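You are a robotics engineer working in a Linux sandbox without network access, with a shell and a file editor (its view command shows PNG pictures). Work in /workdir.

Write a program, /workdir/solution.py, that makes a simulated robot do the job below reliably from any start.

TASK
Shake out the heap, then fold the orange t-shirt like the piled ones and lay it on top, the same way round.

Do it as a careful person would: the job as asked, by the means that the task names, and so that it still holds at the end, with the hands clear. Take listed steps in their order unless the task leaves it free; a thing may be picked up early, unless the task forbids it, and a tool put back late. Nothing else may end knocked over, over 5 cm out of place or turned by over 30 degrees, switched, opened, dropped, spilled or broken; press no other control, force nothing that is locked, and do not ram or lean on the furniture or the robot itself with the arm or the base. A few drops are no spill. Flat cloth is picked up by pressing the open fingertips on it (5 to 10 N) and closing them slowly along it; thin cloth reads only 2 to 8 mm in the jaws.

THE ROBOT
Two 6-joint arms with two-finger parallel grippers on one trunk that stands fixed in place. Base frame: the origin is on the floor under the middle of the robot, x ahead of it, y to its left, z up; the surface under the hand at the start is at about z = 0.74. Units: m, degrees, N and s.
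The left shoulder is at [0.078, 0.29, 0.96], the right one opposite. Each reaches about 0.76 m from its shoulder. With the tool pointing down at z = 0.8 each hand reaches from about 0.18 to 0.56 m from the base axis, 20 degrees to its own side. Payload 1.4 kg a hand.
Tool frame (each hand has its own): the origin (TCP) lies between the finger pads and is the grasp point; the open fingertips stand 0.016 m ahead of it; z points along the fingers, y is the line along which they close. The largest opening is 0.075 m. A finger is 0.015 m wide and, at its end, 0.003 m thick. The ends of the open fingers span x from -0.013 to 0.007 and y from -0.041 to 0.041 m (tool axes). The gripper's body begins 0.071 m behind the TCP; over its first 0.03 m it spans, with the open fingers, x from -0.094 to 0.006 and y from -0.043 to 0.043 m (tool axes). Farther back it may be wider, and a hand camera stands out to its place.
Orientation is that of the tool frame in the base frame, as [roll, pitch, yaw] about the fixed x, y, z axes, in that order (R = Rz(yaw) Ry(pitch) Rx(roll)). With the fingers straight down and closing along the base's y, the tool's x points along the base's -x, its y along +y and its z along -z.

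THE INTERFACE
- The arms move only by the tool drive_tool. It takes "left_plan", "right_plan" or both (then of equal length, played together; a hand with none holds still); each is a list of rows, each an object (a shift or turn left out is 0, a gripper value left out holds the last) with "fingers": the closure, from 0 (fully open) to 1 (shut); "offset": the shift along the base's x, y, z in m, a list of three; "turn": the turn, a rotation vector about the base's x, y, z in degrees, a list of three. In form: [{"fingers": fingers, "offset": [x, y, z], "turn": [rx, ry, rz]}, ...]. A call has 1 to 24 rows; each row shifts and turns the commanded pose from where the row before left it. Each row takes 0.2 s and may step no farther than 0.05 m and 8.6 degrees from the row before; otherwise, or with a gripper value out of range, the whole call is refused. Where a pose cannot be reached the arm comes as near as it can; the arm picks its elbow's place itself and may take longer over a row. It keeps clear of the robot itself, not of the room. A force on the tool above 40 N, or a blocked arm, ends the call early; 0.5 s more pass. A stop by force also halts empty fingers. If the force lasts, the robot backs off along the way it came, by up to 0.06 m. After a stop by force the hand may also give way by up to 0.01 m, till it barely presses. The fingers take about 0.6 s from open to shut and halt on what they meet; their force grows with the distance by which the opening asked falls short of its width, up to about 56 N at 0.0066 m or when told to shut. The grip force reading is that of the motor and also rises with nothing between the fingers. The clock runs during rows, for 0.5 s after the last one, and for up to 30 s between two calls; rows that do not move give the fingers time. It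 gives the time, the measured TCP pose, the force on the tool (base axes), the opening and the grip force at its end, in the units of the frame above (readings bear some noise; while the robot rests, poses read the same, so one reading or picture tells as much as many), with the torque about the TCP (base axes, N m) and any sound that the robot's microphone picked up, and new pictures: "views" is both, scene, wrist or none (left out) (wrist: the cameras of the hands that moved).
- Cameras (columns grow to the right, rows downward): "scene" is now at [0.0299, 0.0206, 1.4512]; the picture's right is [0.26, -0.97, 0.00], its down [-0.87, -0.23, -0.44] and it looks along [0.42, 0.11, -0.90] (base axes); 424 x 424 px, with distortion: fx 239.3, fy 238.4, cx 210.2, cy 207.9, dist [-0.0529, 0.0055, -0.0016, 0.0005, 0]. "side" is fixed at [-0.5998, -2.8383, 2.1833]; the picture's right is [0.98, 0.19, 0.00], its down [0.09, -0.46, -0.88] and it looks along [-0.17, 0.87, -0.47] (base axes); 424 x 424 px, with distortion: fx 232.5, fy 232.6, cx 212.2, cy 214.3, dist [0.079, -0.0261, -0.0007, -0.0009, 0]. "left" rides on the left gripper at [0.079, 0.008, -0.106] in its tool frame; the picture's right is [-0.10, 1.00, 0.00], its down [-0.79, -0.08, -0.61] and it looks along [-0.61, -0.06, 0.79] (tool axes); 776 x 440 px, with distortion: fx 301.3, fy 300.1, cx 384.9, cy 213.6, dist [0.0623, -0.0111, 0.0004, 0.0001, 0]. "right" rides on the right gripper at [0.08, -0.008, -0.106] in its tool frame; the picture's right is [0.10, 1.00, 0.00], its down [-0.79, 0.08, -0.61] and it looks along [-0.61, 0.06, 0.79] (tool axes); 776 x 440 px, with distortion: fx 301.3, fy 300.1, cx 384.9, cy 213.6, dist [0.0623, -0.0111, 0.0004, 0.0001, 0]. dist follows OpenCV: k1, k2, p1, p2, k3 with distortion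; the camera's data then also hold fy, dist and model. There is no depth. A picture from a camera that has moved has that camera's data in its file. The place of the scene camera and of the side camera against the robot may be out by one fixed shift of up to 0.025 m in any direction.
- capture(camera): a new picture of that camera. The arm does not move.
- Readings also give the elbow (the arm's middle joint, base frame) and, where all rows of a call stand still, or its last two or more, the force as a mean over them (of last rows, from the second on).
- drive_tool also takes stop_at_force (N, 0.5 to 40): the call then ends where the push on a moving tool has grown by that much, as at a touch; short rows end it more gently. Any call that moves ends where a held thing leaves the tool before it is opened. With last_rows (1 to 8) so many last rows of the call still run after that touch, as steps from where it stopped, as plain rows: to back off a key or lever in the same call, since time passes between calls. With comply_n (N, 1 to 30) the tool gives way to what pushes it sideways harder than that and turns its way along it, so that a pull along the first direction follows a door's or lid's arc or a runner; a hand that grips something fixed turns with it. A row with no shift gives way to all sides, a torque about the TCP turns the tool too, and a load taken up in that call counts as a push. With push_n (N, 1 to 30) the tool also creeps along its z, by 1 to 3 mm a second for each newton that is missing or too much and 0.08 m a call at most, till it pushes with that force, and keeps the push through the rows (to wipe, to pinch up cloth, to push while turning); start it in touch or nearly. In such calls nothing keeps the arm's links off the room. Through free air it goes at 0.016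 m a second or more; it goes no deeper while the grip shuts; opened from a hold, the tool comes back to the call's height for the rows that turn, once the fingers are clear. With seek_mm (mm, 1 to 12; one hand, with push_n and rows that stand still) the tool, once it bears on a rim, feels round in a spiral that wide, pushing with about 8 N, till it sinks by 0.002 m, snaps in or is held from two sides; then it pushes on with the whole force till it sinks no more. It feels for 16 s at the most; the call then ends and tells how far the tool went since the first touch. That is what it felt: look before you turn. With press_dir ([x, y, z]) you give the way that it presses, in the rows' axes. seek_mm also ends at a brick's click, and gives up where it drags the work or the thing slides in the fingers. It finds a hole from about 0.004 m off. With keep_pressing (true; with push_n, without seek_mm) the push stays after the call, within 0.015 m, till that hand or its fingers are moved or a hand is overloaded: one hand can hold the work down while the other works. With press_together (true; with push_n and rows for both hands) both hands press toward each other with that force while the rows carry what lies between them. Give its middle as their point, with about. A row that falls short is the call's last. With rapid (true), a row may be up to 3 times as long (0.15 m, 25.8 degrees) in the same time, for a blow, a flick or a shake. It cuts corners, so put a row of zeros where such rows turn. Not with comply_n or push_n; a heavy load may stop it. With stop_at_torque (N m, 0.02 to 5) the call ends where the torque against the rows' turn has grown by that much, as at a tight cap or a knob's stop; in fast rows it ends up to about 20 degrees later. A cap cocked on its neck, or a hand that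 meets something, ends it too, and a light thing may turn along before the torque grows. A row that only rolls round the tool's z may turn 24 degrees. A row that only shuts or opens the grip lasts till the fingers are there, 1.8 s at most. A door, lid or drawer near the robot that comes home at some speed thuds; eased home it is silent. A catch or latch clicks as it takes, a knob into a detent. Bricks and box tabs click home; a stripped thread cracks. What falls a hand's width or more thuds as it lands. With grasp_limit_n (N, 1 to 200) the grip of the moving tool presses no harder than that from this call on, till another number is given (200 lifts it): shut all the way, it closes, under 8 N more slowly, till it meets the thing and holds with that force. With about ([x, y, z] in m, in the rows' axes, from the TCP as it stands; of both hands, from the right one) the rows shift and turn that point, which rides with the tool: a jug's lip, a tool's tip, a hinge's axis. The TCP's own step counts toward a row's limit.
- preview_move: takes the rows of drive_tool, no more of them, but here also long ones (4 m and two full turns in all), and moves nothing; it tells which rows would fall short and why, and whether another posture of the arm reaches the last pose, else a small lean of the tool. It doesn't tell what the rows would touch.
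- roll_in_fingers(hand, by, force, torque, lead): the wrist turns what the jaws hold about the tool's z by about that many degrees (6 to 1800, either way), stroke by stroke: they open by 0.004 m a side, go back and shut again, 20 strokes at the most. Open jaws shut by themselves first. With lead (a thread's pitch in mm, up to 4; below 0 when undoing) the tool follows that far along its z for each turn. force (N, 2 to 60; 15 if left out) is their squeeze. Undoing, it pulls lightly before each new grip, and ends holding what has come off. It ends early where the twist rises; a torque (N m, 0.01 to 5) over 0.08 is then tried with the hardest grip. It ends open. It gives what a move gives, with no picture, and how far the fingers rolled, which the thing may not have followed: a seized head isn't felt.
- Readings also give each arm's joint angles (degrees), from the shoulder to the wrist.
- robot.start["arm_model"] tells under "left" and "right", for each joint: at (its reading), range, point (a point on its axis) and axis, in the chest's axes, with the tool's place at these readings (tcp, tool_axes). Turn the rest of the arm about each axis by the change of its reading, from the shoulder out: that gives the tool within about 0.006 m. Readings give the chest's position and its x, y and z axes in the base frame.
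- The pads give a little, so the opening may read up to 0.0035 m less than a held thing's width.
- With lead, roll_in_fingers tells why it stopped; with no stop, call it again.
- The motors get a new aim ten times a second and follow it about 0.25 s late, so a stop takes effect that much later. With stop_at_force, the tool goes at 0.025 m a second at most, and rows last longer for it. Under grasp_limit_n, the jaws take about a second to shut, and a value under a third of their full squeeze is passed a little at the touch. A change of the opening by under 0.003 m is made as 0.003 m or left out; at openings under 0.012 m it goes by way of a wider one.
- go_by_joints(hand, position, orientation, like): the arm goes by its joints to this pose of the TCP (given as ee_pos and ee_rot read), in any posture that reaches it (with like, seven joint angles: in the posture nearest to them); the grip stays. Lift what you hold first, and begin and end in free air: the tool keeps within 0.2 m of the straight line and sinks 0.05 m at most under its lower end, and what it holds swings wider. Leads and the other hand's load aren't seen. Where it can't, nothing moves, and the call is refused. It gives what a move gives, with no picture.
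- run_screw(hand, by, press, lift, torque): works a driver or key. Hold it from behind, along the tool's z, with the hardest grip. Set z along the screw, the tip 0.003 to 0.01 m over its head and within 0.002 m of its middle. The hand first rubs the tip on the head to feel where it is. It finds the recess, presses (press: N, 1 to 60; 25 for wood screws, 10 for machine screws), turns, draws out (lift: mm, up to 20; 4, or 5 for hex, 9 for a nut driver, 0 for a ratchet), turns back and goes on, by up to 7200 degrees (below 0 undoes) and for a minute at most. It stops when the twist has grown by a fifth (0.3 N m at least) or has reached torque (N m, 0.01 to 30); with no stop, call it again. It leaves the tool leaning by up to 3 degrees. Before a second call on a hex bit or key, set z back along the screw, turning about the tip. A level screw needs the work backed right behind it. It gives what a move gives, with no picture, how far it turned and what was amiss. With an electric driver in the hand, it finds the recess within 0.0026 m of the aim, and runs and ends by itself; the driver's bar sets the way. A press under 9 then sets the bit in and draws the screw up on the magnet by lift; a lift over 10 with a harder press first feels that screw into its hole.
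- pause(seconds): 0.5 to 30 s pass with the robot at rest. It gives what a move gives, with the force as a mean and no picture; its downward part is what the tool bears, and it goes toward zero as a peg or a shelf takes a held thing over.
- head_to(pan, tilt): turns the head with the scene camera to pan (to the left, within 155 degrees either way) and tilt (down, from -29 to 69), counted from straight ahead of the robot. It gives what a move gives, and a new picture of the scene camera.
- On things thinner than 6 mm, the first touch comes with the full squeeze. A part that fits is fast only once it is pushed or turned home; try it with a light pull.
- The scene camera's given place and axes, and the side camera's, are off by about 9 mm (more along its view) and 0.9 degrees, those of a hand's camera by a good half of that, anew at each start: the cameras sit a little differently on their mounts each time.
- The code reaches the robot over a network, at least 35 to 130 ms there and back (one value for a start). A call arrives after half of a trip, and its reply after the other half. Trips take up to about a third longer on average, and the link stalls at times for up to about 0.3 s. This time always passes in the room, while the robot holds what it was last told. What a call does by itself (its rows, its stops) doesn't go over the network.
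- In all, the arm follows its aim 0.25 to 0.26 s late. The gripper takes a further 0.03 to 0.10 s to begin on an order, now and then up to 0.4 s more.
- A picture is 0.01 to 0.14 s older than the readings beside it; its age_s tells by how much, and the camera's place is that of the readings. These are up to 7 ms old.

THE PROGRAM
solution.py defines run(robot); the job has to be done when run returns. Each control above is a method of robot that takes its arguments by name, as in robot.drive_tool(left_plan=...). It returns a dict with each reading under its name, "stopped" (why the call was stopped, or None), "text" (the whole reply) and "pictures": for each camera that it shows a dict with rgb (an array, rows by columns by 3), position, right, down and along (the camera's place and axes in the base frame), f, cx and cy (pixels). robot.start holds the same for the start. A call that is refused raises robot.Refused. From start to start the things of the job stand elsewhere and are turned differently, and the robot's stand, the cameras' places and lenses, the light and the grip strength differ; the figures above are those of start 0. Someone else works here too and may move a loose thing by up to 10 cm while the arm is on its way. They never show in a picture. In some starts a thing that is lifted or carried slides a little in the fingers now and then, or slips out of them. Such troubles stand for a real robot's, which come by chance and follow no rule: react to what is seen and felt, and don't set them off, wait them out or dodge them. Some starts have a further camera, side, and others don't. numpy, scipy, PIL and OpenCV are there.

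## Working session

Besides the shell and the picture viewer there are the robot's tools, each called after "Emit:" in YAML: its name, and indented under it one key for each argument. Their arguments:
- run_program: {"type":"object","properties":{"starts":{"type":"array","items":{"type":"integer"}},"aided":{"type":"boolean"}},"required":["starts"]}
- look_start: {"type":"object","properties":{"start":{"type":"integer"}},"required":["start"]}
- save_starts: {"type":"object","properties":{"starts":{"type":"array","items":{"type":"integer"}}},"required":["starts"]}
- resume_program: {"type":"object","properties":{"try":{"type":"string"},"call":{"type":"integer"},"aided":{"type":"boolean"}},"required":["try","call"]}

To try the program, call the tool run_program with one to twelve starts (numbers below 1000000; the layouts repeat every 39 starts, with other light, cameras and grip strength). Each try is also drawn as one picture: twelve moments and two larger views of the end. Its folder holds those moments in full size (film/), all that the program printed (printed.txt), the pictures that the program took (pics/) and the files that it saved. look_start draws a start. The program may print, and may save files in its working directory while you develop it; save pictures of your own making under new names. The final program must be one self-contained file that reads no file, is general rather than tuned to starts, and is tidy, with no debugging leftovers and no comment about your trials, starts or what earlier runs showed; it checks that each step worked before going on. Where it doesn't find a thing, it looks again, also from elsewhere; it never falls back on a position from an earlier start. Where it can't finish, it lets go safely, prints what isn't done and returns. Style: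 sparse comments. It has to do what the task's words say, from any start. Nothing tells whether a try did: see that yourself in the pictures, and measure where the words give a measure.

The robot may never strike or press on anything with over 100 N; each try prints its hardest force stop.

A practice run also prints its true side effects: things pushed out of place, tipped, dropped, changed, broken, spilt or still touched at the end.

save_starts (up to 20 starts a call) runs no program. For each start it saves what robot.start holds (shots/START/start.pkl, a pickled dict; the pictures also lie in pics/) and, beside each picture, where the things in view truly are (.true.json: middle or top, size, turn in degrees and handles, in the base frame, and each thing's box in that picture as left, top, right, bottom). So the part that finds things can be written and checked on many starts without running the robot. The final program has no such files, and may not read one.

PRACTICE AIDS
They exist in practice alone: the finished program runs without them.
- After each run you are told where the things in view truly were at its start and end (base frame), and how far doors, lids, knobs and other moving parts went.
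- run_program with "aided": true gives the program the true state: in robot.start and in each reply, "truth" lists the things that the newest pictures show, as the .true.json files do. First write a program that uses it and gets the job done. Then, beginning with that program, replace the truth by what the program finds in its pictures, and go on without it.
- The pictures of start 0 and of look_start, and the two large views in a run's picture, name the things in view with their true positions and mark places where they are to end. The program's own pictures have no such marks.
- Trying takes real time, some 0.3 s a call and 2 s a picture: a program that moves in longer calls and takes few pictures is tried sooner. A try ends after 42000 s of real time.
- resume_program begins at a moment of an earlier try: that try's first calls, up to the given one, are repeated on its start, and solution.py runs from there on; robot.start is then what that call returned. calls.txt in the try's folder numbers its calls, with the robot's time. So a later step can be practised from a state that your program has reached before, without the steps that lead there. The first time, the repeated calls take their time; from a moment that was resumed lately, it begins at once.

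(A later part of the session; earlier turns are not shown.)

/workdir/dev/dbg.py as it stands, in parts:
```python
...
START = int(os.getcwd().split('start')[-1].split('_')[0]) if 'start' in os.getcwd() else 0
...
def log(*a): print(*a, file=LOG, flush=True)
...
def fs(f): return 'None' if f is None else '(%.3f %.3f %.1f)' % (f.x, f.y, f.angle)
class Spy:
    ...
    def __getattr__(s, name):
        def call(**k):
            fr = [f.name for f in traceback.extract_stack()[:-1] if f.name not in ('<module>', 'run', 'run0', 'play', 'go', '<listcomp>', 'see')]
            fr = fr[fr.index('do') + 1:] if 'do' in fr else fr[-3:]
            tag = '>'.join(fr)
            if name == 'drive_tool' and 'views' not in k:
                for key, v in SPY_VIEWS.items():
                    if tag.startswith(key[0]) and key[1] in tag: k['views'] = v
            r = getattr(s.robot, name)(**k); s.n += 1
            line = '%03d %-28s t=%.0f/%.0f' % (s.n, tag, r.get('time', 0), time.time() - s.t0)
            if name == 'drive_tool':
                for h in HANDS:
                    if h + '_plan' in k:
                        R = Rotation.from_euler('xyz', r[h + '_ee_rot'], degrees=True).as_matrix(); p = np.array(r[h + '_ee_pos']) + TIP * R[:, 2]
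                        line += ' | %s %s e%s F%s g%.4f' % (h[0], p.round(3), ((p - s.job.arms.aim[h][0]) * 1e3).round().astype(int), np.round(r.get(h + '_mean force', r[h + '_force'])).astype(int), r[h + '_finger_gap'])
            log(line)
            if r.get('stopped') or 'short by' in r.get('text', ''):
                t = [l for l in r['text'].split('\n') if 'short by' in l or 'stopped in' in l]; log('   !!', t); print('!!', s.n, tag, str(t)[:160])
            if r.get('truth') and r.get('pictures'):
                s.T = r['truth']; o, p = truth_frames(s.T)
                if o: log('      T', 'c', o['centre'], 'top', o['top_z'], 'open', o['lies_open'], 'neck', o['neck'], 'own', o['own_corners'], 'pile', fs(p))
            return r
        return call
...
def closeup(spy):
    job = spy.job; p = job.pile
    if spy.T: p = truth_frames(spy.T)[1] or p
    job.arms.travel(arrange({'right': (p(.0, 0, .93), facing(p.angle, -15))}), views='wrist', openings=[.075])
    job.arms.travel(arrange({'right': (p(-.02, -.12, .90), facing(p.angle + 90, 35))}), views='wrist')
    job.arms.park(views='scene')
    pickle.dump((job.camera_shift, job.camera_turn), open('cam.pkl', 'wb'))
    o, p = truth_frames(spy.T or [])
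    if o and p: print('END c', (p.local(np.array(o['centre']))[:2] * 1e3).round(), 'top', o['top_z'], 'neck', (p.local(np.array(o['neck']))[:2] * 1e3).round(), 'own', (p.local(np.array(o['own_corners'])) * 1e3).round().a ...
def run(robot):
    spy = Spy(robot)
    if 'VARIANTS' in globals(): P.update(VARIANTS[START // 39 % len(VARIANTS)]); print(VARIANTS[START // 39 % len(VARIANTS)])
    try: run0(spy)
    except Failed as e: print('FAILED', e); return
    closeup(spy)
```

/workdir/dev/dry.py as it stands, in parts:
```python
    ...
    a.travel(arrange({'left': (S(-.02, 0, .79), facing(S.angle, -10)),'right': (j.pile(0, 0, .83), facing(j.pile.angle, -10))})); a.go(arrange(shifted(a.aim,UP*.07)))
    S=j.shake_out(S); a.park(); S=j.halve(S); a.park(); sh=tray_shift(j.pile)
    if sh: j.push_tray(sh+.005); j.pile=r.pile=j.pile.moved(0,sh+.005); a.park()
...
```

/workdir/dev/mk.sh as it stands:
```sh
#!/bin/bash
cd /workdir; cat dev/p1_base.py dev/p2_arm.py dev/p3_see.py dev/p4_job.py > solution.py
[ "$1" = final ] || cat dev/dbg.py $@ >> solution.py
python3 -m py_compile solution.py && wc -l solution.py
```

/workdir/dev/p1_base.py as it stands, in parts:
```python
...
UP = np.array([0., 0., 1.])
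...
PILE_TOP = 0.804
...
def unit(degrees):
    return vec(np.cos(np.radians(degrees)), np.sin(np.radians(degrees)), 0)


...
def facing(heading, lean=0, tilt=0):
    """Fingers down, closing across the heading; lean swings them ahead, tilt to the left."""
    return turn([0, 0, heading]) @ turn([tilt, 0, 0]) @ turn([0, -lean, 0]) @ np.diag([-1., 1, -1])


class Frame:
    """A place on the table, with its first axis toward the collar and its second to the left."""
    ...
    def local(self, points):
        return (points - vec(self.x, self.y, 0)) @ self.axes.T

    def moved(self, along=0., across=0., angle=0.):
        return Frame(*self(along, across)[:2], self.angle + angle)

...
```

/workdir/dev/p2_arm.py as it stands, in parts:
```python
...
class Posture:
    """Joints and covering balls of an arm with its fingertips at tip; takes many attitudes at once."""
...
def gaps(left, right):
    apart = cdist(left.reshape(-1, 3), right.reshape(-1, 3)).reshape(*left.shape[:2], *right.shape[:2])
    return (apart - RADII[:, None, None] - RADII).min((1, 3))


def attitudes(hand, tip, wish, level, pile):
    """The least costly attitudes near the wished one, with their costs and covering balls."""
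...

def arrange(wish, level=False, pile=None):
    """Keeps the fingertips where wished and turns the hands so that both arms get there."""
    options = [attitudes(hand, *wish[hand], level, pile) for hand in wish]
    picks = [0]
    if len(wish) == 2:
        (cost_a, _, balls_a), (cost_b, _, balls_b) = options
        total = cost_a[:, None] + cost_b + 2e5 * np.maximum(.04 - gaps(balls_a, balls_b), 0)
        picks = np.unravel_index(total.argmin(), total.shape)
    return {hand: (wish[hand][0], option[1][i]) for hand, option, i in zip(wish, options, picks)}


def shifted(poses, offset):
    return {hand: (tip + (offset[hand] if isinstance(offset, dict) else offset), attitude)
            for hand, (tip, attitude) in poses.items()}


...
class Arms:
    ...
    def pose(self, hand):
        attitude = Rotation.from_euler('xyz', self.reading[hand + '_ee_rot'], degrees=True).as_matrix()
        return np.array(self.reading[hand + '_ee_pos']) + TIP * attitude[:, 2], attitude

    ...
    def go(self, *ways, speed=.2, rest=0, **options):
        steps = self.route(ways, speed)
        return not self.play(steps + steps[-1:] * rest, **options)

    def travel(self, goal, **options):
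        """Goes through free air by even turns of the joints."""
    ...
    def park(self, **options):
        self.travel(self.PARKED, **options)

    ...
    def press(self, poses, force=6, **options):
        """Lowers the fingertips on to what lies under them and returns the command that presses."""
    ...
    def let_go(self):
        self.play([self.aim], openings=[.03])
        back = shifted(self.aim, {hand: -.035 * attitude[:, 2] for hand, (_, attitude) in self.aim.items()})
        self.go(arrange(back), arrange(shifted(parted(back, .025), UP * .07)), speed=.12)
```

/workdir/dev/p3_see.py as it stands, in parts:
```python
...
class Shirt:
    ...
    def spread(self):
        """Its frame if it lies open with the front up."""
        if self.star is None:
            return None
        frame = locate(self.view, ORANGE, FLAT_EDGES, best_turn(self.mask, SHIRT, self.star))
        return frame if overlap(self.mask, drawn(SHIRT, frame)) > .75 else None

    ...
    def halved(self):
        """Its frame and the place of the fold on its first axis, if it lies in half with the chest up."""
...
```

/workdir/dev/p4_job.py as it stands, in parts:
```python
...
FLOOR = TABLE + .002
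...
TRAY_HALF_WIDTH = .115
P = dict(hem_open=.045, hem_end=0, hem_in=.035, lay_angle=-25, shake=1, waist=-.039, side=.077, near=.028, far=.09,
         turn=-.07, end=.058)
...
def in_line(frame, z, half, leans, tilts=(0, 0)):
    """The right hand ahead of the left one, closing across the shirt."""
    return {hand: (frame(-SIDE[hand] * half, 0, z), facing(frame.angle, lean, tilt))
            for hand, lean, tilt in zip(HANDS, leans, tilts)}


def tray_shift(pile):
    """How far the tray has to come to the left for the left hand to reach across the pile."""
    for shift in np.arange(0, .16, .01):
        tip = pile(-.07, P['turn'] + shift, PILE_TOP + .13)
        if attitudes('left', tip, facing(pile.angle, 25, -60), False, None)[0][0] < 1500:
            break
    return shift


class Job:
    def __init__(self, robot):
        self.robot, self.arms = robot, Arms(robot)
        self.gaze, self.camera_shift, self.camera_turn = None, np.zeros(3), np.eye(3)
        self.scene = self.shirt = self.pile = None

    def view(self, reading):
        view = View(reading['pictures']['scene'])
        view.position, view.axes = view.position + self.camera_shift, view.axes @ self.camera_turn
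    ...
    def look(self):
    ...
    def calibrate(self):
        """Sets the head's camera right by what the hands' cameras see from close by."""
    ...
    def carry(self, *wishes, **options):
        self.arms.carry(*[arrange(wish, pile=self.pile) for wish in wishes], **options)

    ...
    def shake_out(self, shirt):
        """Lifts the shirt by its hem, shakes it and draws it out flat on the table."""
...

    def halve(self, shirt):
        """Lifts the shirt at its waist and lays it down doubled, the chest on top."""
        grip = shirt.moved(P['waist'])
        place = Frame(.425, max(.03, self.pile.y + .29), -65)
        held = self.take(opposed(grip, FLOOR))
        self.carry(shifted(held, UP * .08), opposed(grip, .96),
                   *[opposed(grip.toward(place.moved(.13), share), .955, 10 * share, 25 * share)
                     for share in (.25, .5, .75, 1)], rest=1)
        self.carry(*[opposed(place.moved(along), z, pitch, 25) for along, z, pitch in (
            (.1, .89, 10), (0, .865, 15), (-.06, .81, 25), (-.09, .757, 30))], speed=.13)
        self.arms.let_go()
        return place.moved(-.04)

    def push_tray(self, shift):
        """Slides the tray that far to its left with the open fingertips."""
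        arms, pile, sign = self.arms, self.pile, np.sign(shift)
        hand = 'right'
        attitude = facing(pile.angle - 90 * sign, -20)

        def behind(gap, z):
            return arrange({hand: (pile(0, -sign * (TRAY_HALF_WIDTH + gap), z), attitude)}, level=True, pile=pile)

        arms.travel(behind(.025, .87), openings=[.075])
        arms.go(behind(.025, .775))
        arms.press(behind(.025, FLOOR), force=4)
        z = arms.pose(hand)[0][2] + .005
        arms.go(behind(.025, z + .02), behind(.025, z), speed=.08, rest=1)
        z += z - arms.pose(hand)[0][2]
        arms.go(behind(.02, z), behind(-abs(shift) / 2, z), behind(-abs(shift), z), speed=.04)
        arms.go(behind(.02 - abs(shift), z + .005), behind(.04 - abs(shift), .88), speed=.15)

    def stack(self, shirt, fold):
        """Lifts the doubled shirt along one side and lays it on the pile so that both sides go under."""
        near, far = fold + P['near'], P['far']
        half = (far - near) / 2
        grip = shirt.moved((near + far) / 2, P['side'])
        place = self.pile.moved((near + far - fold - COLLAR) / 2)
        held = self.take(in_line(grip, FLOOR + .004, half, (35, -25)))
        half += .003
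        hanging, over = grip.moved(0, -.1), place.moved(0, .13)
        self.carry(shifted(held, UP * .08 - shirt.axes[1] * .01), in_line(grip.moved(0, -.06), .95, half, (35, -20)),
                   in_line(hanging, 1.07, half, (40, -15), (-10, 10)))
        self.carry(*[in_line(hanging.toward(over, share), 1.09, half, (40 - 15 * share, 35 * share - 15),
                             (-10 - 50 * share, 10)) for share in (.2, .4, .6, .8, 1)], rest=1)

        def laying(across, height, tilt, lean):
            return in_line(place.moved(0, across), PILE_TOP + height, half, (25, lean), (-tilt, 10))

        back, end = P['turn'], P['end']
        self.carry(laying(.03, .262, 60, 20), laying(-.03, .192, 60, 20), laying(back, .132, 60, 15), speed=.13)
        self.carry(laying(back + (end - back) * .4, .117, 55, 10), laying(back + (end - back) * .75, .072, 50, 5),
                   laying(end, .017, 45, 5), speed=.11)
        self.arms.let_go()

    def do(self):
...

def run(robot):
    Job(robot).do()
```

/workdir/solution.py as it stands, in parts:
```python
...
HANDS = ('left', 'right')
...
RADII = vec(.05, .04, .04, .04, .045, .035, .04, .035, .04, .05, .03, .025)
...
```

View /workdir/m.png

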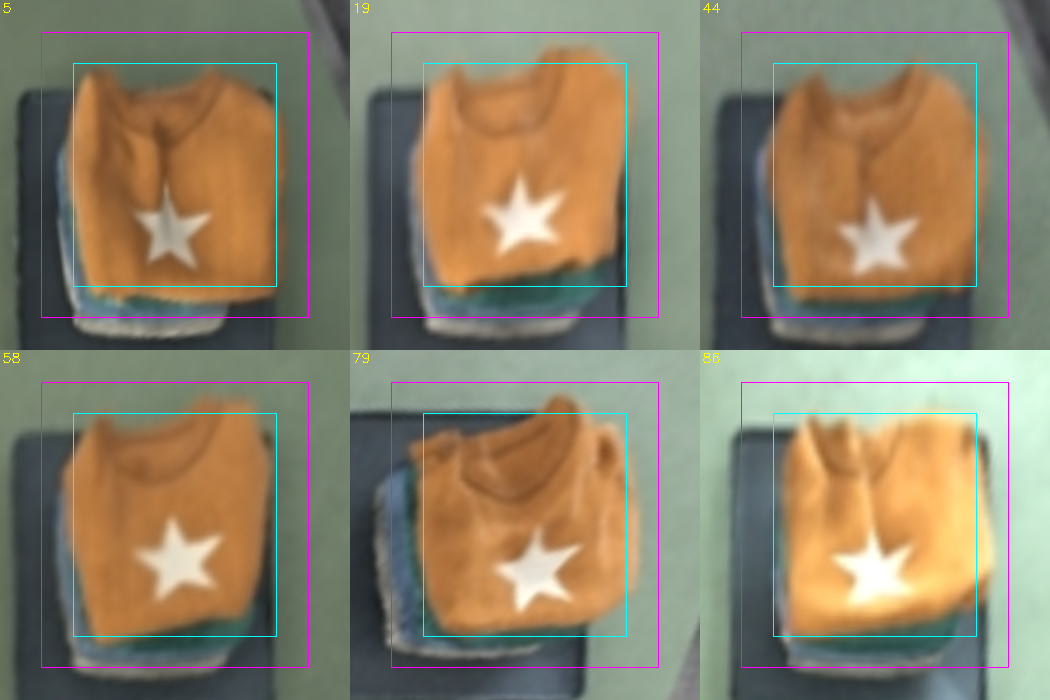

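```bash
cd /workdir && python3 - <<'E'
p='dev/p4_job.py'; s=open(p).read()
a=s.index("        def laying("); b=s.index("    def do(")
s=s[:a]+'''        def laying(across, height, tilt, lean, dip=0):
            poses = in_line(place.moved(0, across), PILE_TOP + height, half, (25, lean), (-tilt, 10))
            return shifted(poses, {'left': UP * dip / 2, 'right': -UP * dip / 2})

        back, end, h, dip = P['turn'], P['end'], P['height'], P['dip']
        self.carry(laying(.08, .275, 60, 20), laying(.03, .262, 60, 20), laying(0, .225, 60, 20),
                   laying(-.03, .185, 60, 20), laying(back, h, 60, 15, dip), speed=.13)
        self.carry(laying(back + (end - back) * .4, h - .015, 55, 10, dip),
                   laying(back + (end - back) * .75, .07, 50, 5), laying(end, .017, 45, 5), speed=.11)
        self.arms.let_go()

'''+s[b:]
s=s.replace("P = dict(hem_open=.045, hem_end=0, hem_in=.035,","P = dict(height=.132, dip=0, hem_open=.036, hem_end=-10, hem_in=.03,").replace("side=.077","side=.085").replace("far=.09,","far=.088,")
open(p,'w').write(s)
p='dev/dbg.py'; s=open(p).read()
a=s.index("    job.arms.travel(arrange({'right': (p(.0"); b=s.index("    job.arms.park(views='scene')")
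s=s[:a]+'''    job.arms.travel(arrange({'right': (p(-.05, 0, .92), facing(p.angle, -5))}), views='wrist', openings=[.075])
    job.arms.travel(arrange({'right': (p(-.12, 0, .87), facing(p.angle, 25))}), views='wrist')
'''+s[b:]
s=s.replace("; print(VARIANTS[START // 39 % len(VARIANTS)])","")
s=s.replace(", 'own', (p.local(np.array(o['own_corners'])) * 1e3).round().astype(int).tolist())",")")
s=s.replace("log('      T', 'c',","log('      T', 'c', ").replace("'pile', fs(p))\n","'pile', fs(p), 'corners', o['corners'])\n")
open(p,'w').write(s)
E
cat > dev/v.py <<'E'
VARIANTS = [{}, dict(height=.118, turn=-.072), dict(height=.118, turn=-.072, dip=.016), dict(height=.104, turn=-.075)]
E
dev/mk.sh dev/v.py; (python3 dev/dry.py 13 3 > /tmp/d1 & python3 dev/dry.py 14 17 > /tmp/d2; wait; cat /tmp/d1 /tmp/d2)
```

```text
770 solution.py
13 shift 0.00 t 80 {'stack:674>carry': {'gap': 20}, 'stack:676>carry': {'gap': 18}}
3 shift 0.00 t 78 {}
14 shift 0.06 t 110 {'stack:674>carry': {'gap': 6}, 'stack:676>carry': {'gap': 23}}
17 shift 0.01 t 107 {'stack:674>carry': {'gap': 8}}
```

```bash
cd /workdir && cat > /tmp/a.py <<'E'
exec(''.join(open(f'/workdir/dev/{n}.py').read() for n in('p1_base','p2_arm','p3_see','p4_job')))
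np.set_printoptions(precision=3,suppress=True,linewidth=200)
for place in (Frame(.342,-.343,26).moved(-.012),Frame(.32,-.365,18).moved(-.012),Frame(.324,-.296,27).moved(-.012)):
  print()
  def laying(across,height,tilt,lean): return in_line(place.moved(0,across),PILE_TOP+height,.054,(25,lean),(-tilt,10))
  for w0 in (laying(.13,.286,60,20),laying(.08, .275, 60, 20), laying(.03, .262, 60, 20), laying(0, .225, 60, 20),laying(-.03, .185, 60, 20), laying(-.07, .12, 60, 15),laying(-.02,.105,55,10),laying(.026,.07,50,5),laying(.058,.017,45,5)):
    w=arrange(w0,pile=place); L,R=[Posture(h,*w[h]) for h in HANDS]
    A=np.linalg.norm(L.balls[:,None]-R.balls,axis=-1)-RADII[:,None]-RADII
    print(w['left'][0],'gap %.3f'%A.min(),list(map(int,np.unravel_index(A.argmin(),A.shape))),*[Rotation.from_matrix(w0[h][1].T@w[h][1]).as_rotvec(degrees=True).round() for h in HANDS],L.joints.round(),R.joints.round())
E
python3 /tmp/a.py
```

```text
[ 0.226 -0.255  1.09 ] gap 0.040 [14, 15] [11. 19.  3.] [-4. -8. -9.] [-74.  14.  97.  -0.  15. -87.] [  9.  -7.  85.  79.  21. -20.]
[ 0.248 -0.3    1.079] gap 0.041 [13, 14] [19. 29.  0.] [ -9. -10.  -1.] [-68.  25.  93. -17.  -1. -87.] [ -6.  -2.  84.  81.  31. -27.]
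[ 0.27  -0.345  1.066] gap 0.038 [15, 2] [27. 34. -3.] [ -9. -15.  -1.] [-66.  40.  84. -30.  -8. -90.] [-16.   1.  85.  78.  37. -37.]
[ 0.283 -0.372  1.029] gap 0.038 [14, 15] [ 34. -10.  -2.] [14. -5. -8.] [-80.  57.  71. -50.  45. -69.] [ -5.  -4.  95.  65.   8. -33.]
[ 0.296 -0.399  0.989] gap 0.039 [10, 2] [27. -0. -0.] [ 0. -5. -0.] [-77.  61.  64. -34.  35. -78.] [-17.   9.  90.  68.  24. -38.]
[ 0.313 -0.435  0.924] gap 0.042 [10, 2] [18.  5. -1.] [ 0. -5. -0.] [-75.  78.  35. -10.  30. -86.] [-20.  19.  91.  62.  21. -43.]
[ 0.291 -0.39   0.909] gap 0.040 [10, 2] [ 0. 10.  0.] [ -2.  -3. -10.] [-74.  68.  35.  24.  23. -96.] [-12.  17.  96.  63.  18. -46.]
[ 0.271 -0.349  0.874] gap 0.041 [15, 0] [29. 24.  1.] [0. 0. 0.] [-69.  57.  89. -43.   4. -84.] [ -3.  20. 102.  59.  11. -29.]
[ 0.257 -0.32   0.821] gap 0.038 [15, 0] [ 9. 25. -2.] [-9. -0. -0.] [-70.  54.  85. -13.   5. -93.] [ -2.  26. 108.  51.  19. -29.]

[ 0.217 -0.262  1.09 ] gap 0.040 [15, 2] [ 9. 10. -1.] [-18. -10.  -2.] [-76.  15.  95.   1.  19. -89.] [ -6.  -8.  88.  81.  37. -20.]
[ 0.233 -0.309  1.079] gap 0.041 [13, 14] [19. 29.  0.] [ -9. -10.  -1.] [-68.  28.  90. -15.  -9. -85.] [-11.  -6.  87.  80.  30. -24.]
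[ 0.248 -0.357  1.066] gap 0.039 [13, 14] [27. 34. -3.] [ -9. -15.  -1.] [-66.  43.  78. -28. -16. -89.] [-22.  -4.  90.  77.  36. -34.]
[ 0.257 -0.385  1.029] gap 0.039 [13, 14] [27. 39. -4.] [-18. -20.  -3.] [-65.  55.  66. -27. -21. -91.] [-32.   4.  93.  77.  48. -50.]
[ 0.267 -0.414  0.989] gap 0.041 [10, 1] [45. -9.  4.] [0. 0. 0.] [-78.  75.  56. -62.  30. -61.] [-22.   8.  90.  72.  20. -36.]
[ 0.279 -0.452  0.924] gap 0.042 [10, 2] [18.  5. -1.] [ 0. -5.  0.] [-76.  79.  32. -10.  23. -84.] [-27.  15.  97.  61.  21. -41.]
[ 0.263 -0.404  0.909] gap 0.040 [15, 0] [34.  0. -6.] [ 9.  5. -0.] [-77.  70.  68. -50.  28. -80.] [-11.  15. 100.  62.   3. -28.]
[ 0.249 -0.361  0.874] gap 0.040 [15, 0] [28. 29. -0.] [0. 0. 0.] [-68.  60.  83. -40.  -9. -85.] [ -9.  16. 107.  57.  11. -26.]
[ 0.239 -0.33   0.821] gap 0.041 [13, 14] [ 9. 30. -2.] [-18.   5.   1.] [-68.  57.  80. -10.  -8. -88.] [-10.  32. 103.  59.  24. -32.]

[ 0.206 -0.21   1.09 ] gap 0.040 [14, 15] [11.  9.  4.] [-9. -5. -0.] [-80.   5. 108.  -1.  31. -89.] [16. -6. 84. 80. 22. -6.]
[ 0.229 -0.255  1.079] gap 0.042 [14, 15] [ 2. 19.  5.] [-18. -10.  -2.] [-74.  18.  86.  16.  16. -90.] [ -1.  -4.  87.  81.  38. -25.]
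[ 0.252 -0.299  1.066] gap 0.041 [13, 14] [19. 29.  0.] [ -9. -10.  -1.] [-68.  26.  95. -19.   0. -87.] [ -6.  -2.  87.  78.  31. -27.]
[ 0.265 -0.326  1.029] gap 0.041 [15, 2] [19. 34. -0.] [-18. -10.  -2.] [-66.  36.  89. -23.  -7. -89.] [-14.   7.  88.  81.  41. -42.]
[ 0.279 -0.353  0.989] gap 0.040 [15, 1] [27. 34. -3.] [ -9. -10.  -1.] [-66.  49.  86. -42.  -7. -90.] [-15.   4.  98.  67.  34. -38.]
[ 0.297 -0.388  0.924] gap 0.040 [15, 1] [ 0. 10. -0.] [-3. -3. -9.] [-74.  63.  47.  13.  24. -96.] [-13.  15.  97.  63.  22. -47.]
[ 0.274 -0.344  0.909] gap 0.040 [13, 14] [30. 28.  4.] [0. 0. 0.] [-67.  55.  90. -48.  -2. -81.] [ -3.  14. 101.  61.  14. -29.]
[ 0.253 -0.303  0.874] gap 0.041 [13, 14] [19. 28.  2.] [-9. -0.  0.] [-68.  46. 101. -35.   0. -87.] [  1.  20. 104.  61.  19. -27.]
[ 0.239 -0.274  0.821] gap 0.040 [13, 14] [ 2. 22.  7.] [-9. 10.  1.] [-71.  45.  92.  -3.   9. -89.] [  8.  31. 103.  58.  16. -21.]
```

```bash
cd /workdir && cat > /tmp/a.py <<'E'
import sys
exec(''.join(open(f'/workdir/dev/{n}.py').read() for n in('p1_base','p2_arm','p3_see','p4_job')))
def cost(place):
  out=0
  def laying(across,height,tilt,lean): return in_line(place.moved(-.012,across),PILE_TOP+height,.054,(25,lean),(-tilt,10))
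  for w0 in (laying(.03, .262, 60, 20),laying(-.03, .185, 60, 20), laying(-.07, .12, 60, 15),laying(.026,.07,50,5)):
    (ca,_,ba),(cb,_,bb)=[attitudes(h,*w0[h],False,place) for h in HANDS]
    out=max(out,(ca[:,None]+cb+2e5*np.maximum(.03-gaps(ba,bb),0)).min())
  return out**.5
for yaw in eval(sys.argv[1]):
  print('yaw',yaw,'  y=',*['%5.2f'%y for y in np.arange(-.16,-.42,-.04)])
  for x in (.32,.36,.40,.44,.49):
    print('    x=%.2f '%x,*['%5.0f'%cost(Frame(x,y,yaw)) for y in np.arange(-.16,-.42,-.04)])
E
python3 /tmp/a.py "(-22,0)" > /tmp/d1 & python3 /tmp/a.py "(15,27)" > /tmp/d2; wait; paste /tmp/d1 /tmp/d2
```

```text
yaw -22   y= -0.16 -0.20 -0.24 -0.28 -0.32 -0.36 -0.40	yaw 15   y= -0.16 -0.20 -0.24 -0.28 -0.32 -0.36 -0.40
    x=0.32      9     9     9     9     9    13    27	    x=0.32      9    10    17    21    26    33   189
    x=0.36      9     9     9     9     9     9    17	    x=0.36      9     9     9    13    18    27   217
    x=0.40      9     9     9     9     9    10    25	    x=0.40     10    10    10    10    16   152   245
    x=0.44      9     9     9     9    10    17   116	    x=0.44     10    10    10    16    18   196   274
    x=0.49     16    10    10    11    15    27   197	    x=0.49     22    16    16    22   158   245   310
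yaw 0   y= -0.16 -0.20 -0.24 -0.28 -0.32 -0.36 -0.40	yaw 27   y= -0.16 -0.20 -0.24 -0.28 -0.32 -0.36 -0.40
    x=0.32      9     9    10    15    21    25    84	    x=0.32      9    15    21    31    37    49   220
    x=0.36      9     9     9     9     9    13   165	    x=0.36     10    10    14    22    28   151   246
    x=0.40      9     9     9     9    10    18   199	    x=0.40     10    10    16    19    26   193   272
    x=0.44     10    10    10    10    10    93   232	    x=0.44     16    16    16    23    96   231   300
    x=0.49     16    16    16    16    19   196   272	    x=0.49     23    23    23    26   202   275   333
```

```bash
cd /workdir && python3 - <<'E'
p='dev/p2_arm.py'; s=open(p).read()
a=s.index('def arrange('); b=s.index('def shifted(')
s=s[:a]+'''def compromise(wish, level=False, pile=None):
    """Keeps the fingertips where wished and turns the hands so that the arms get there: poses and cost."""
    options = [attitudes(hand, *wish[hand], level, pile) for hand in wish]
    total = options[0][0]
    if len(wish) == 2:
        total = total[:, None] + options[1][0] + 2e5 * np.maximum(.036 - gaps(options[0][2], options[1][2]), 0)
    picks = np.unravel_index(total.argmin(), total.shape)
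    return {hand: (wish[hand][0], option[1][i]) for hand, option, i in zip(wish, options, picks)}, total.min()


def arrange(wish, level=False, pile=None):
    return compromise(wish, level, pile)[0]


'''+s[b:]
s=s.replace("[:250]","[:200]")
open(p,'w').write(s)
p='dev/p4_job.py'; s=open(p).read()
a=s.index('def tray_shift('); b=s.index('class Job')
s=s[:a]+'''def laying(place, half):
    """The way over the pile: to the right, which lays one side down, and back over it."""
    back, end, h, dip = P['turn'], P['end'], P['height'], P['dip']
    return [shifted(in_line(place.moved(0, across), PILE_TOP + height, half, (25, lean), (-tilt, 10)),
                    {'left': UP * dip / 2, 'right': -UP * dip / 2})
            for across, height, tilt, lean, dip in (
                (.03, .262, 60, 20, 0), (-.03, .187, 60, 20, 0), (back, h, 60, 15, dip),
                (back + (end - back) * .4, h - .015, 55, 10, dip), (back + (end - back) * .75, .07, 50, 5, 0),
                (end, .017, 45, 5, 0))]


def berth(pile):
    """The nearest place for the tray at which both hands can work over it."""
    for shift in np.arange(0, .19, .02):
        place = Frame(*(pile(0, 0) + unit(90 + min(pile.angle, 10)) * shift)[:2], pile.angle)
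        if all(compromise(wish, pile=place)[1] < (23 if shift else 26) ** 2
               for wish in laying(place.moved(-.012, -.01), .054)):
            break
    return place


'''+s[b:]
a=s.index("    def push_tray("); b=s.index("    def stack(")
s=s[:a]+'''    def push_tray(self, goal):
        """Slides the tray sideways to the goal with the open fingertips of the right hand."""
        arms, pile = self.arms, self.pile
        way = goal(0, 0) - pile(0, 0)
        across = way @ pile.axes[1]
        rim = pile(0, 0) - way * (TRAY_HALF_WIDTH + .007) / abs(across)
        attitude = facing(pile.angle - 90 * np.sign(across), -20)

        def pushed(distance, z):
            return arrange({'right': (rim + way * distance / abs(across) + UP * z, attitude)}, True, pile)

        arms.travel(pushed(-.025, .87), openings=[.075])
        arms.go(pushed(-.025, .775))
        arms.press(pushed(-.025, FLOOR), force=4)
        z = arms.pose('right')[0][2] + .005
        arms.go(pushed(-.025, z + .02), pushed(-.025, z), speed=.08, rest=1)
        z += z - arms.pose('right')[0][2]
        arms.go(*[pushed(distance, z) for distance in np.linspace(-.02, abs(across) + .005, 4)], speed=.05)
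        arms.go(pushed(abs(across) - .02, z + .005), pushed(abs(across) - .04, .9), speed=.15)

'''+s[b:]
a=s.index("\n        def laying(across"); b=s.index("def run(")
s=s[:a]+'''        self.carry(*laying(place, half)[:3], speed=.13)
        self.carry(*laying(place, half)[3:], speed=.11)
        self.arms.let_go()

    def do(self):
        self.look()
        self.calibrate()
        if P['shake']:
            self.shake_out(self.shirt.spread())
            self.look()
        home, place = self.pile, berth(self.pile)
        self.halve(self.shirt.spread(), place)
        self.look()
        far = np.linalg.norm(place(0, 0) - home(0, 0)) > .01
        if far:
            self.push_tray(place)
            self.look()
        self.stack(*self.shirt.halved()[:2])
        if far:
            self.arms.park()
            self.push_tray(home)
        self.arms.park()


'''+s[b:]
s=s.replace("def halve(self, shirt):","def halve(self, shirt, pile):").replace("max(.03, self.pile.y + .29)","max(.03, pile.y + .29)")
open(p,'w').write(s)
p='dev/dry.py'; s=open(p).read()
a=s.index("    S=j.shake_out"); 
s=s[:a]+'''    S=j.shake_out(S); a.park(); home=j.pile; B=berth(home); S=j.halve(S,B); a.park(); sh=np.linalg.norm(B(0,0)-home(0,0))
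    if sh: j.push_tray(B); j.pile=r.pile=B; a.park()
    j.stack(S,-.04); a.park()
    if sh: j.push_tray(home); a.park()
    print(n,'shift %.2f t %.0f'%(sh,r.r['time']),r.stats)
'''
open(p,'w').write(s)
E
dev/mk.sh dev/v.py; (python3 dev/dry.py 0 1 2 3 4 5 6 7 8 9 > /tmp/d1 & python3 dev/dry.py 10 11 12 13 14 15 16 17 18 19 > /tmp/d2; wait; cat /tmp/d1 /tmp/d2)
```

```text
780 solution.py
0 shift 0.06 t 107 {}
1 shift 0.14 t 111 {}
2 shift 0.00 t 79 {}
3 shift 0.00 t 78 {}
4 shift 0.00 t 79 {'park:255>travel': {'slackl': -2}}
5 shift 0.00 t 79 {}
6 shift 0.00 t 79 {}
7 shift 0.04 t 107 {}
8 shift 0.00 t 80 {'stack:678>take': {'slackr': -4}, 'stack:681>carry': {'slackr': -2}}
9 shift 0.00 t 79 {}
10 shift 0.00 t 79 {}
11 shift 0.08 t 109 {}
12 shift 0.00 t 80 {'stack:678>take': {'slackr': -7}, 'stack:681>carry': {'slackr': -4}}
13 shift 0.08 t 110 {'stack:678>take': {'slackr': -3}}
14 shift 0.16 t 112 {'stack:685>carry': {'gap': 24}}
15 shift 0.00 t 78 {}
16 shift 0.00 t 80 {'stack:678>take': {'slackr': -3}}
17 shift 0.18 t 113 {'stack:678>take': {'slackr': -5}, 'stack:681>carry': {'slackr': -3}}
18 shift 0.00 t 78 {}
19 shift 0.00 t 78 {}
```

```bash
cd /workdir && python3 - <<'E'
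p='dev/p4_job.py'; s=open(p).read()
s=s.replace('''    for shift in np.arange(0, .19, .02):
        place = Frame(*(pile(0, 0) + unit(90 + min(pile.angle, 10)) * shift)[:2], pile.angle)
''','''    heading = pile.angle + 90 - np.clip(pile.angle + 100 * (.42 - pile.x), 0, 17)
    for shift in np.arange(0, .17, .02):
        place = Frame(*(pile(0, 0) + unit(heading) * shift)[:2], pile.angle)
''')
open(p,'w').write(s)
E
dev/mk.sh dev/v.py; (python3 dev/dry.py 13 14 > /tmp/d1 & python3 dev/dry.py 17 1 > /tmp/d2; wait; cat /tmp/d1 /tmp/d2)
```

```text
781 solution.py
13 shift 0.08 t 110 {'stack:679>take': {'slackr': -3}}
14 shift 0.16 t 112 {'stack:686>carry': {'gap': 23}}
17 shift 0.12 t 109 {}
1 shift 0.14 t 111 {}
```

Emit:
run_program:
  starts: [5,44,83,122,19,58,97,136,8,47,86,125]
  aided: true

```text
start 5: the program ran to its end; ended at 99 s after 39 calls; force stops 0; side effects: none; picture: runs/020_start5/film.png
truly, at the start (base frame, m): orange baby t-shirt middle [0.421, 0.04, 0.742], its own corners (two of the hem, then the upper outer ends) [[0.236, 0.171, 0.742], [0.241, -0.098, 0.744], [0.512, -0.167, 0.743], [0.504, 0.251, 0.743]], the middle of its top edge [0.581, 0.043, 0.742], 100% lying open; folded teal t-shirt middle [0.394, -0.364, 0.794], turned -112.0 degrees; folded blue t-shirt middle [0.396, -0.371, 0.774], turned -112.0 degrees; folded cream t-shirt middle [0.392, -0.372, 0.754], turned -113.0 degrees; clothes tray middle [0.395, -0.363, 0.746], turned -112.0 degrees
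truly, at the end (base frame, m): orange baby t-shirt middle [0.393, -0.367, 0.819], its own corners (two of the hem, then the upper outer ends) [[0.481, -0.346, 0.806], [0.436, -0.397, 0.806], [0.422, -0.393, 0.805], [0.405, -0.379, 0.813]], the middle of its top edge [0.488, -0.38, 0.817], 30% lying open; folded teal t-shirt middle [0.394, -0.364, 0.794], turned -112.0 degrees; folded blue t-shirt middle [0.396, -0.371, 0.774], turned -112.0 degrees; folded cream t-shirt middle [0.392, -0.372, 0.754], turned -113.0 degrees; clothes tray middle [0.395, -0.363, 0.746], turned -112.0 degrees
END c [ 0. -3.] top 0.846 neck [93. 20.]

start 44: the program ran to its end; ended at 101 s after 39 calls; force stops 0; side effects: none; picture: runs/020_start44/film.png
truly, at the start (base frame, m): orange baby t-shirt middle [0.421, 0.04, 0.742], its own corners (two of the hem, then the upper outer ends) [[0.236, 0.171, 0.742], [0.241, -0.098, 0.744], [0.512, -0.167, 0.743], [0.504, 0.251, 0.743]], the middle of its top edge [0.581, 0.043, 0.742], 100% lying open; folded teal t-shirt middle [0.394, -0.364, 0.794], turned -112.0 degrees; folded blue t-shirt middle [0.396, -0.371, 0.774], turned -112.0 degrees; folded cream t-shirt middle [0.392, -0.372, 0.754], turned -113.0 degrees; clothes tray middle [0.395, -0.363, 0.746], turned -112.0 degrees
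truly, at the end (base frame, m): orange baby t-shirt middle [0.393, -0.367, 0.816], its own corners (two of the hem, then the upper outer ends) [[0.484, -0.336, 0.806], [0.448, -0.387, 0.806], [0.422, -0.397, 0.805], [0.403, -0.384, 0.814]], the middle of its top edge [0.488, -0.377, 0.809], 33% lying open; folded teal t-shirt middle [0.394, -0.364, 0.794], turned -112.0 degrees; folded blue t-shirt middle [0.396, -0.371, 0.774], turned -112.0 degrees; folded cream t-shirt middle [0.392, -0.372, 0.754], turned -113.0 degrees; clothes tray middle [0.395, -0.363, 0.746], turned -112.0 degrees
END c [ 0. -3.] top 0.842 neck [92. 23.]

start 83: the program ran to its end; ended at 103 s after 39 calls; force stops 0; side effects: none; picture: runs/020_start83/film.png
truly, at the start (base frame, m): orange baby t-shirt middle [0.421, 0.04, 0.742], its own corners (two of the hem, then the upper outer ends) [[0.236, 0.171, 0.742], [0.241, -0.098, 0.744], [0.512, -0.167, 0.743], [0.504, 0.251, 0.743]], the middle of its top edge [0.581, 0.043, 0.742], 100% lying open; folded teal t-shirt middle [0.394, -0.364, 0.794], turned -112.0 degrees; folded blue t-shirt middle [0.396, -0.371, 0.774], turned -112.0 degrees; folded cream t-shirt middle [0.392, -0.372, 0.754], turned -113.0 degrees; clothes tray middle [0.395, -0.363, 0.746], turned -112.0 degrees
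truly, at the end (base frame, m): orange baby t-shirt middle [0.388, -0.368, 0.818], its own corners (two of the hem, then the upper outer ends) [[0.475, -0.346, 0.806], [0.448, -0.398, 0.806], [0.414, -0.397, 0.805], [0.407, -0.368, 0.808]], the middle of its top edge [0.476, -0.394, 0.817], 29% lying open; folded teal t-shirt middle [0.394, -0.364, 0.794], turned -112.0 degrees; folded blue t-shirt middle [0.396, -0.371, 0.774], turned -112.0 degrees; folded cream t-shirt middle [0.392, -0.372, 0.754], turned -113.0 degrees; clothes tray middle [0.395, -0.363, 0.746], turned -112.0 degrees
END c [-4. -6.] top 0.846 neck [87.  3.]

start 122: the program ran to its end; ended at 107 s after 39 calls; force stops 0; side effects: none; picture: runs/020_start122/film.png
truly, at the start (base frame, m): orange baby t-shirt middle [0.421, 0.04, 0.742], its own corners (two of the hem, then the upper outer ends) [[0.236, 0.171, 0.742], [0.241, -0.098, 0.744], [0.512, -0.167, 0.743], [0.504, 0.251, 0.743]], the middle of its top edge [0.581, 0.043, 0.742], 100% lying open; folded teal t-shirt middle [0.394, -0.364, 0.794], turned -112.0 degrees; folded blue t-shirt middle [0.396, -0.371, 0.774], turned -112.0 degrees; folded cream t-shirt middle [0.392, -0.372, 0.754], turned -113.0 degrees; clothes tray middle [0.395, -0.363, 0.746], turned -112.0 degrees
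truly, at the end (base frame, m): orange baby t-shirt middle [0.372, -0.366, 0.816], its own corners (two of the hem, then the upper outer ends) [[0.438, -0.363, 0.806], [0.4, -0.356, 0.807], [0.402, -0.366, 0.805], [0.386, -0.377, 0.826]], the middle of its top edge [0.472, -0.392, 0.806], 34% lying open; folded teal t-shirt middle [0.394, -0.364, 0.794], turned -112.0 degrees; folded blue t-shirt middle [0.396, -0.371, 0.774], turned -112.0 degrees; folded cream t-shirt middle [0.392, -0.372, 0.754], turned -113.0 degrees; clothes tray middle [0.395, -0.363, 0.746], turned -112.0 degrees
END c [-20. -10.] top 0.838 neck [83.  3.]

start 19: the program ran to its end; ended at 100 s after 40 calls; force stops 0; side effects: none; picture: runs/020_start19/film.png
truly, at the start (base frame, m): orange baby t-shirt middle [0.42, 0.123, 0.742], its own corners (two of the hem, then the upper outer ends) [[0.221, 0.229, 0.742], [0.26, -0.037, 0.744], [0.538, -0.071, 0.743], [0.477, 0.342, 0.743]], the middle of its top edge [0.58, 0.146, 0.742], 100% lying open; folded teal t-shirt middle [0.409, -0.33, 0.794], turned -102.0 degrees; folded blue t-shirt middle [0.412, -0.337, 0.774], turned -101.0 degrees; folded cream t-shirt middle [0.409, -0.34, 0.754], turned -102.0 degrees; clothes tray middle [0.41, -0.329, 0.746], turned -102.0 degrees
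truly, at the end (base frame, m): orange baby t-shirt middle [0.413, -0.326, 0.821], its own corners (two of the hem, then the upper outer ends) [[0.48, -0.302, 0.806], [0.488, -0.332, 0.806], [0.458, -0.337, 0.805], [0.433, -0.334, 0.817]], the middle of its top edge [0.501, -0.342, 0.808], 27% lying open; folded teal t-shirt middle [0.409, -0.33, 0.794], turned -102.0 degrees; folded blue t-shirt middle [0.412, -0.337, 0.774], turned -101.0 degrees; folded cream t-shirt middle [0.409, -0.34, 0.754], turned -102.0 degrees; clothes tray middle [0.41, -0.329, 0.746], turned -102.0 degrees
END c [3. 5.] top 0.851 neck [92.  7.]

start 58: the program ran to its end; ended at 105 s after 40 calls; force stops 0; side effects: none; picture: runs/020_start58/film.png
truly, at the start (base frame, m): orange baby t-shirt middle [0.42, 0.123, 0.742], its own corners (two of the hem, then the upper outer ends) [[0.221, 0.229, 0.742], [0.26, -0.037, 0.744], [0.538, -0.071, 0.743], [0.477, 0.342, 0.743]], the middle of its top edge [0.58, 0.146, 0.742], 100% lying open; folded teal t-shirt middle [0.409, -0.33, 0.794], turned -102.0 degrees; folded blue t-shirt middle [0.412, -0.337, 0.774], turned -101.0 degrees; folded cream t-shirt middle [0.409, -0.34, 0.754], turned -102.0 degrees; clothes tray middle [0.41, -0.329, 0.746], turned -102.0 degrees
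truly, at the end (base frame, m): orange baby t-shirt middle [0.415, -0.329, 0.819], its own corners (two of the hem, then the upper outer ends) [[0.477, -0.274, 0.807], [0.494, -0.335, 0.806], [0.466, -0.344, 0.805], [0.432, -0.325, 0.815]], the middle of its top edge [0.497, -0.328, 0.813], 28% lying open; folded teal t-shirt middle [0.409, -0.33, 0.794], turned -102.0 degrees; folded blue t-shirt middle [0.412, -0.337, 0.774], turned -101.0 degrees; folded cream t-shirt middle [0.409, -0.34, 0.754], turned -102.0 degrees; clothes tray middle [0.41, -0.329, 0.746], turned -102.0 degrees
END c [6. 2.] top 0.846 neck [86. 20.]

start 97: the program crashed; ended at 64 s after 25 calls; force stops 0; side effects: none; picture: runs/020_start97/film.png
truly, at the start (base frame, m): orange baby t-shirt middle [0.42, 0.123, 0.742], its own corners (two of the hem, then the upper outer ends) [[0.221, 0.229, 0.742], [0.26, -0.037, 0.744], [0.538, -0.071, 0.743], [0.477, 0.342, 0.743]], the middle of its top edge [0.58, 0.146, 0.742], 100% lying open; folded teal t-shirt middle [0.409, -0.33, 0.794], turned -102.0 degrees; folded blue t-shirt middle [0.412, -0.337, 0.774], turned -101.0 degrees; folded cream t-shirt middle [0.409, -0.34, 0.754], turned -102.0 degrees; clothes tray middle [0.41, -0.329, 0.746], turned -102.0 degrees
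truly, at the end (base frame, m): orange baby t-shirt middle [0.413, 0.056, 0.748], its own corners (two of the hem, then the upper outer ends) [[0.546, 0.023, 0.742], [0.34, -0.088, 0.743], [0.284, -0.002, 0.741], [0.535, 0.131, 0.741]], the middle of its top edge [0.446, -0.012, 0.746], 55% lying open; folded teal t-shirt middle [0.409, -0.33, 0.794], turned -102.0 degrees; folded blue t-shirt middle [0.412, -0.337, 0.774], turned -101.0 degrees; folded cream t-shirt middle [0.409, -0.34, 0.754], turned -102.0 degrees; clothes tray middle [0.41, -0.329, 0.746], turned -102.0 degrees
Traceback (most recent call last):
  File "solution.py", line 778, in run
    try: run0(spy)
         ~~~~^^^^^
  File "solution.py", line 711, in run
    Job(robot).do()
    ~~~~~~~~~~~~~^^
  File "solution.py", line 703, in do
    self.stack(*self.shirt.halved()[:2])
                ~~~~~~~~~~~~~~~~~~~^^^^
TypeError: 'NoneType' object is not subscriptable

start 136: the program ran to its end; ended at 103 s after 40 calls; force stops 0; side effects: none; picture: runs/020_start136/film.png
truly, at the start (base frame, m): orange baby t-shirt middle [0.421, 0.123, 0.742], its own corners (two of the hem, then the upper outer ends) [[0.221, 0.229, 0.742], [0.26, -0.037, 0.744], [0.538, -0.071, 0.743], [0.477, 0.342, 0.743]], the middle of its top edge [0.58, 0.146, 0.742], 100% lying open; folded teal t-shirt middle [0.409, -0.33, 0.794], turned -102.0 degrees; folded blue t-shirt middle [0.412, -0.338, 0.774], turned -101.0 degrees; folded cream t-shirt middle [0.408, -0.341, 0.754], turned -102.0 degrees; clothes tray middle [0.41, -0.33, 0.746], turned -102.0 degrees
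truly, at the end (base frame, m): orange baby t-shirt middle [0.409, -0.331, 0.82], its own corners (two of the hem, then the upper outer ends) [[0.471, -0.313, 0.806], [0.498, -0.344, 0.807], [0.471, -0.354, 0.805], [0.42, -0.319, 0.817]], the middle of its top edge [0.494, -0.338, 0.819], 26% lying open; folded teal t-shirt middle [0.409, -0.33, 0.794], turned -102.0 degrees; folded blue t-shirt middle [0.412, -0.337, 0.774], turned -101.0 degrees; folded cream t-shirt middle [0.408, -0.34, 0.754], turned -103.0 degrees; clothes tray middle [0.41, -0.33, 0.746], turned -102.0 degrees
END c [ 0. -1.] top 0.847 neck [85. 10.]

start 8: the program crashed; ended at 89 s after 40 calls; force stops 2, the hardest at 46 N; side effects: baby tee is still touched; picture: runs/020_start8/film.png
truly, at the start (base frame, m): orange baby t-shirt middle [0.48, 0.203, 0.742], its own corners (two of the hem, then the upper outer ends) [[0.283, 0.315, 0.742], [0.315, 0.048, 0.744], [0.592, 0.006, 0.743], [0.541, 0.421, 0.743]], the middle of its top edge [0.639, 0.223, 0.742], 100% lying open; folded teal t-shirt middle [0.404, -0.201, 0.794], turned -96.0 degrees; folded blue t-shirt middle [0.407, -0.205, 0.774], turned -96.0 degrees; folded cream t-shirt middle [0.404, -0.209, 0.754], turned -97.0 degrees; clothes tray middle [0.405, -0.201, 0.746], turned -96.0 degrees
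truly, at the end (base frame, m): orange baby t-shirt middle [0.42, 0.112, 0.748], its own corners (two of the hem, then the upper outer ends) [[0.554, 0.087, 0.742], [0.324, 0.02, 0.753], [0.313, 0.033, 0.741], [0.551, 0.174, 0.741]], the middle of its top edge [0.462, 0.033, 0.742], 50% lying open; folded blue t-shirt middle [0.407, -0.205, 0.774], turned -96.0 degrees; clothes tray middle [0.405, -0.201, 0.746], turned -96.0 degrees; folded cream t-shirt middle [0.404, -0.209, 0.754], turned -97.0 degrees; folded teal t-shirt middle [0.404, -0.201, 0.794], turned -96.0 degrees; small cog tray middle [0.545, 0.42, 0.476], turned 90.0 degrees; birch play board middle [0.545, 0.12, 0.374], turned 90.0 degrees
0 degrees)']
!! 35 stack>take>pinch ['right hand out of reach, approached as far as the arm can: row 2 (row 2: joint 6 at its end (1 is at the shoulder); short by 0.008 m and 1.0 degrees)']
!! 36 stack>take>pinch>press ['right hand out of reach, approached as far as the arm can: row 4 (row 4: joint 6 at its end (1 is at the shoulder); short by 0.009 m and 1.0 degrees)', 'stopp
!! 37 stack>take>pinch>press ['right hand out of reach, approached as far as the arm can: row 5 (row 5: joint 6 at its end (1 is at the shoulder); short by 0.008 m and 1.0 degrees)']
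!! 38 stack>take>pinch>press ['stopped in row 3 (left hand): the force on the tool passed its limit at 46 N (the readings are from after the stop); the commanded pose is now the measured on
!! 39 stack>take>pinch>press ['right hand out of reach, approached as far as the arm can: row 6 (row 6: joint 6 at its end (1 is at the shoulder); short by 0.006 m and 1.0 degrees)']
Traceback (most recent call last):
  File "solution.py", line 778, in run
    try: run0(spy)
         ~~~~^^^^^
  File "solution.py", line 711, in run
    Job(robot).do()
    ~~~~~~~~~~~~~^^
  File "solution.py", line 703, in do
    self.stack(*self.shirt.halved()[:2])
    ~~~~~~~~~~^^^^^^^^^^^^^^^^^^^^^^^^^^
  File "solution.py", line 679, in stack
    held = self.take(in_line(grip, FLOOR + .004, half, (35, -25)))
  File "solution.py", line 619, in take
    if self.arms.pinch(poses, opening):
       ~~~~~~~~~~~~~~~^^^^^^^^^^^^^^^^
  File "solution.py", line 290, in pinch
    self.play([shifted(aim, UP * .0015 * (i % 2)) for i in range(7)],
    ~~~~~~~~~^^^^^^^^^^^^^^^^^^^^^^^^^^^^^^^^^^^^^^^^^^^^^^^^^^^^^^^^
  File "solution.py", line 220, in play
    self.reading = self.robot.drive_tool(**plans, **options)
                   ~~~~~~~~~~~~~~~~~~~~~^^^^^^^^^^^^^^^^^^^^
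  File "solution.py", line 733, in call
    r = getattr(s.robot, name)(**k); s.n += 1
Refused: row 1 steps farther than a row can; nothing moved

start 47: the program ran to its end; ended at 104 s after 39 calls; force stops 0; side effects: none; picture: runs/020_start47/film.png
truly, at the start (base frame, m): orange baby t-shirt middle [0.479, 0.204, 0.742], its own corners (two of the hem, then the upper outer ends) [[0.283, 0.315, 0.742], [0.315, 0.048, 0.744], [0.592, 0.007, 0.743], [0.541, 0.422, 0.743]], the middle of its top edge [0.639, 0.223, 0.742], 100% lying open; folded teal t-shirt middle [0.404, -0.201, 0.794], turned -96.0 degrees; folded blue t-shirt middle [0.407, -0.205, 0.774], turned -96.0 degrees; folded cream t-shirt middle [0.404, -0.208, 0.754], turned -97.0 degrees; clothes tray middle [0.405, -0.201, 0.746], turned -96.0 degrees
truly, at the end (base frame, m): orange baby t-shirt middle [0.409, -0.199, 0.822], its own corners (two of the hem, then the upper outer ends) [[0.457, -0.154, 0.808], [0.444, -0.21, 0.809], [0.455, -0.194, 0.805], [0.428, -0.206, 0.828]], the middle of its top edge [0.486, -0.207, 0.808], 26% lying open

start 86: the program ran to its end; ended at 107 s after 39 calls; force stops 0; side effects: none; picture: runs/020_start86/film.png
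truly, at the start (base frame, m): orange baby t-shirt middle [0.479, 0.204, 0.742], its own corners (two of the hem, then the upper outer ends) [[0.283, 0.315, 0.742], [0.315, 0.048, 0.744], [0.592, 0.007, 0.743], [0.541, 0.422, 0.743]], the middle of its top edge [0.639, 0.223, 0.742], 100% lying open; folded teal t-shirt middle [0.404, -0.201, 0.794], turned -96.0 degrees; folded blue t-shirt middle [0.407, -0.205, 0.774], turned -96.0 degrees; folded cream t-shirt middle [0.404, -0.208, 0.754], turned -97.0 degrees; clothes tray middle [0.405, -0.201, 0.746], turned -96.0 degrees
truly, at the end (base frame, m): orange baby t-shirt middle [0.411, -0.203, 0.819], its own corners (two of the hem, then the upper outer ends) [[0.481, -0.165, 0.805], [0.485, -0.232, 0.808], [0.479, -0.204, 0.806], [0.413, -0.212, 0.817]], the middle of its top edge [0.501, -0.192, 0.806], 30% lying open

start 125: the program ran to its end; ended at 107 s after 39 calls; force stops 0; side effects: none; picture: runs/020_start125/film.png
truly, at the start (base frame, m): orange baby t-shirt middle [0.48, 0.203, 0.742], its own corners (two of the hem, then the upper outer ends) [[0.283, 0.315, 0.742], [0.315, 0.048, 0.744], [0.592, 0.006, 0.743], [0.541, 0.421, 0.743]], the middle of its top edge [0.639, 0.223, 0.742], 100% lying open; folded teal t-shirt middle [0.404, -0.201, 0.794], turned -96.0 degrees; folded blue t-shirt middle [0.407, -0.205, 0.774], turned -96.0 degrees; folded cream t-shirt middle [0.404, -0.209, 0.754], turned -97.0 degrees; clothes tray middle [0.405, -0.201, 0.746], turned -96.0 degrees
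truly, at the end (base frame, m): orange baby t-shirt middle [0.403, -0.205, 0.82], its own corners (two of the hem, then the upper outer ends) [[0.472, -0.167, 0.806], [0.477, -0.212, 0.806], [0.464, -0.221, 0.805], [0.398, -0.211, 0.823]], the middle of its top edge [0.492, -0.204, 0.811], 29% lying open
```

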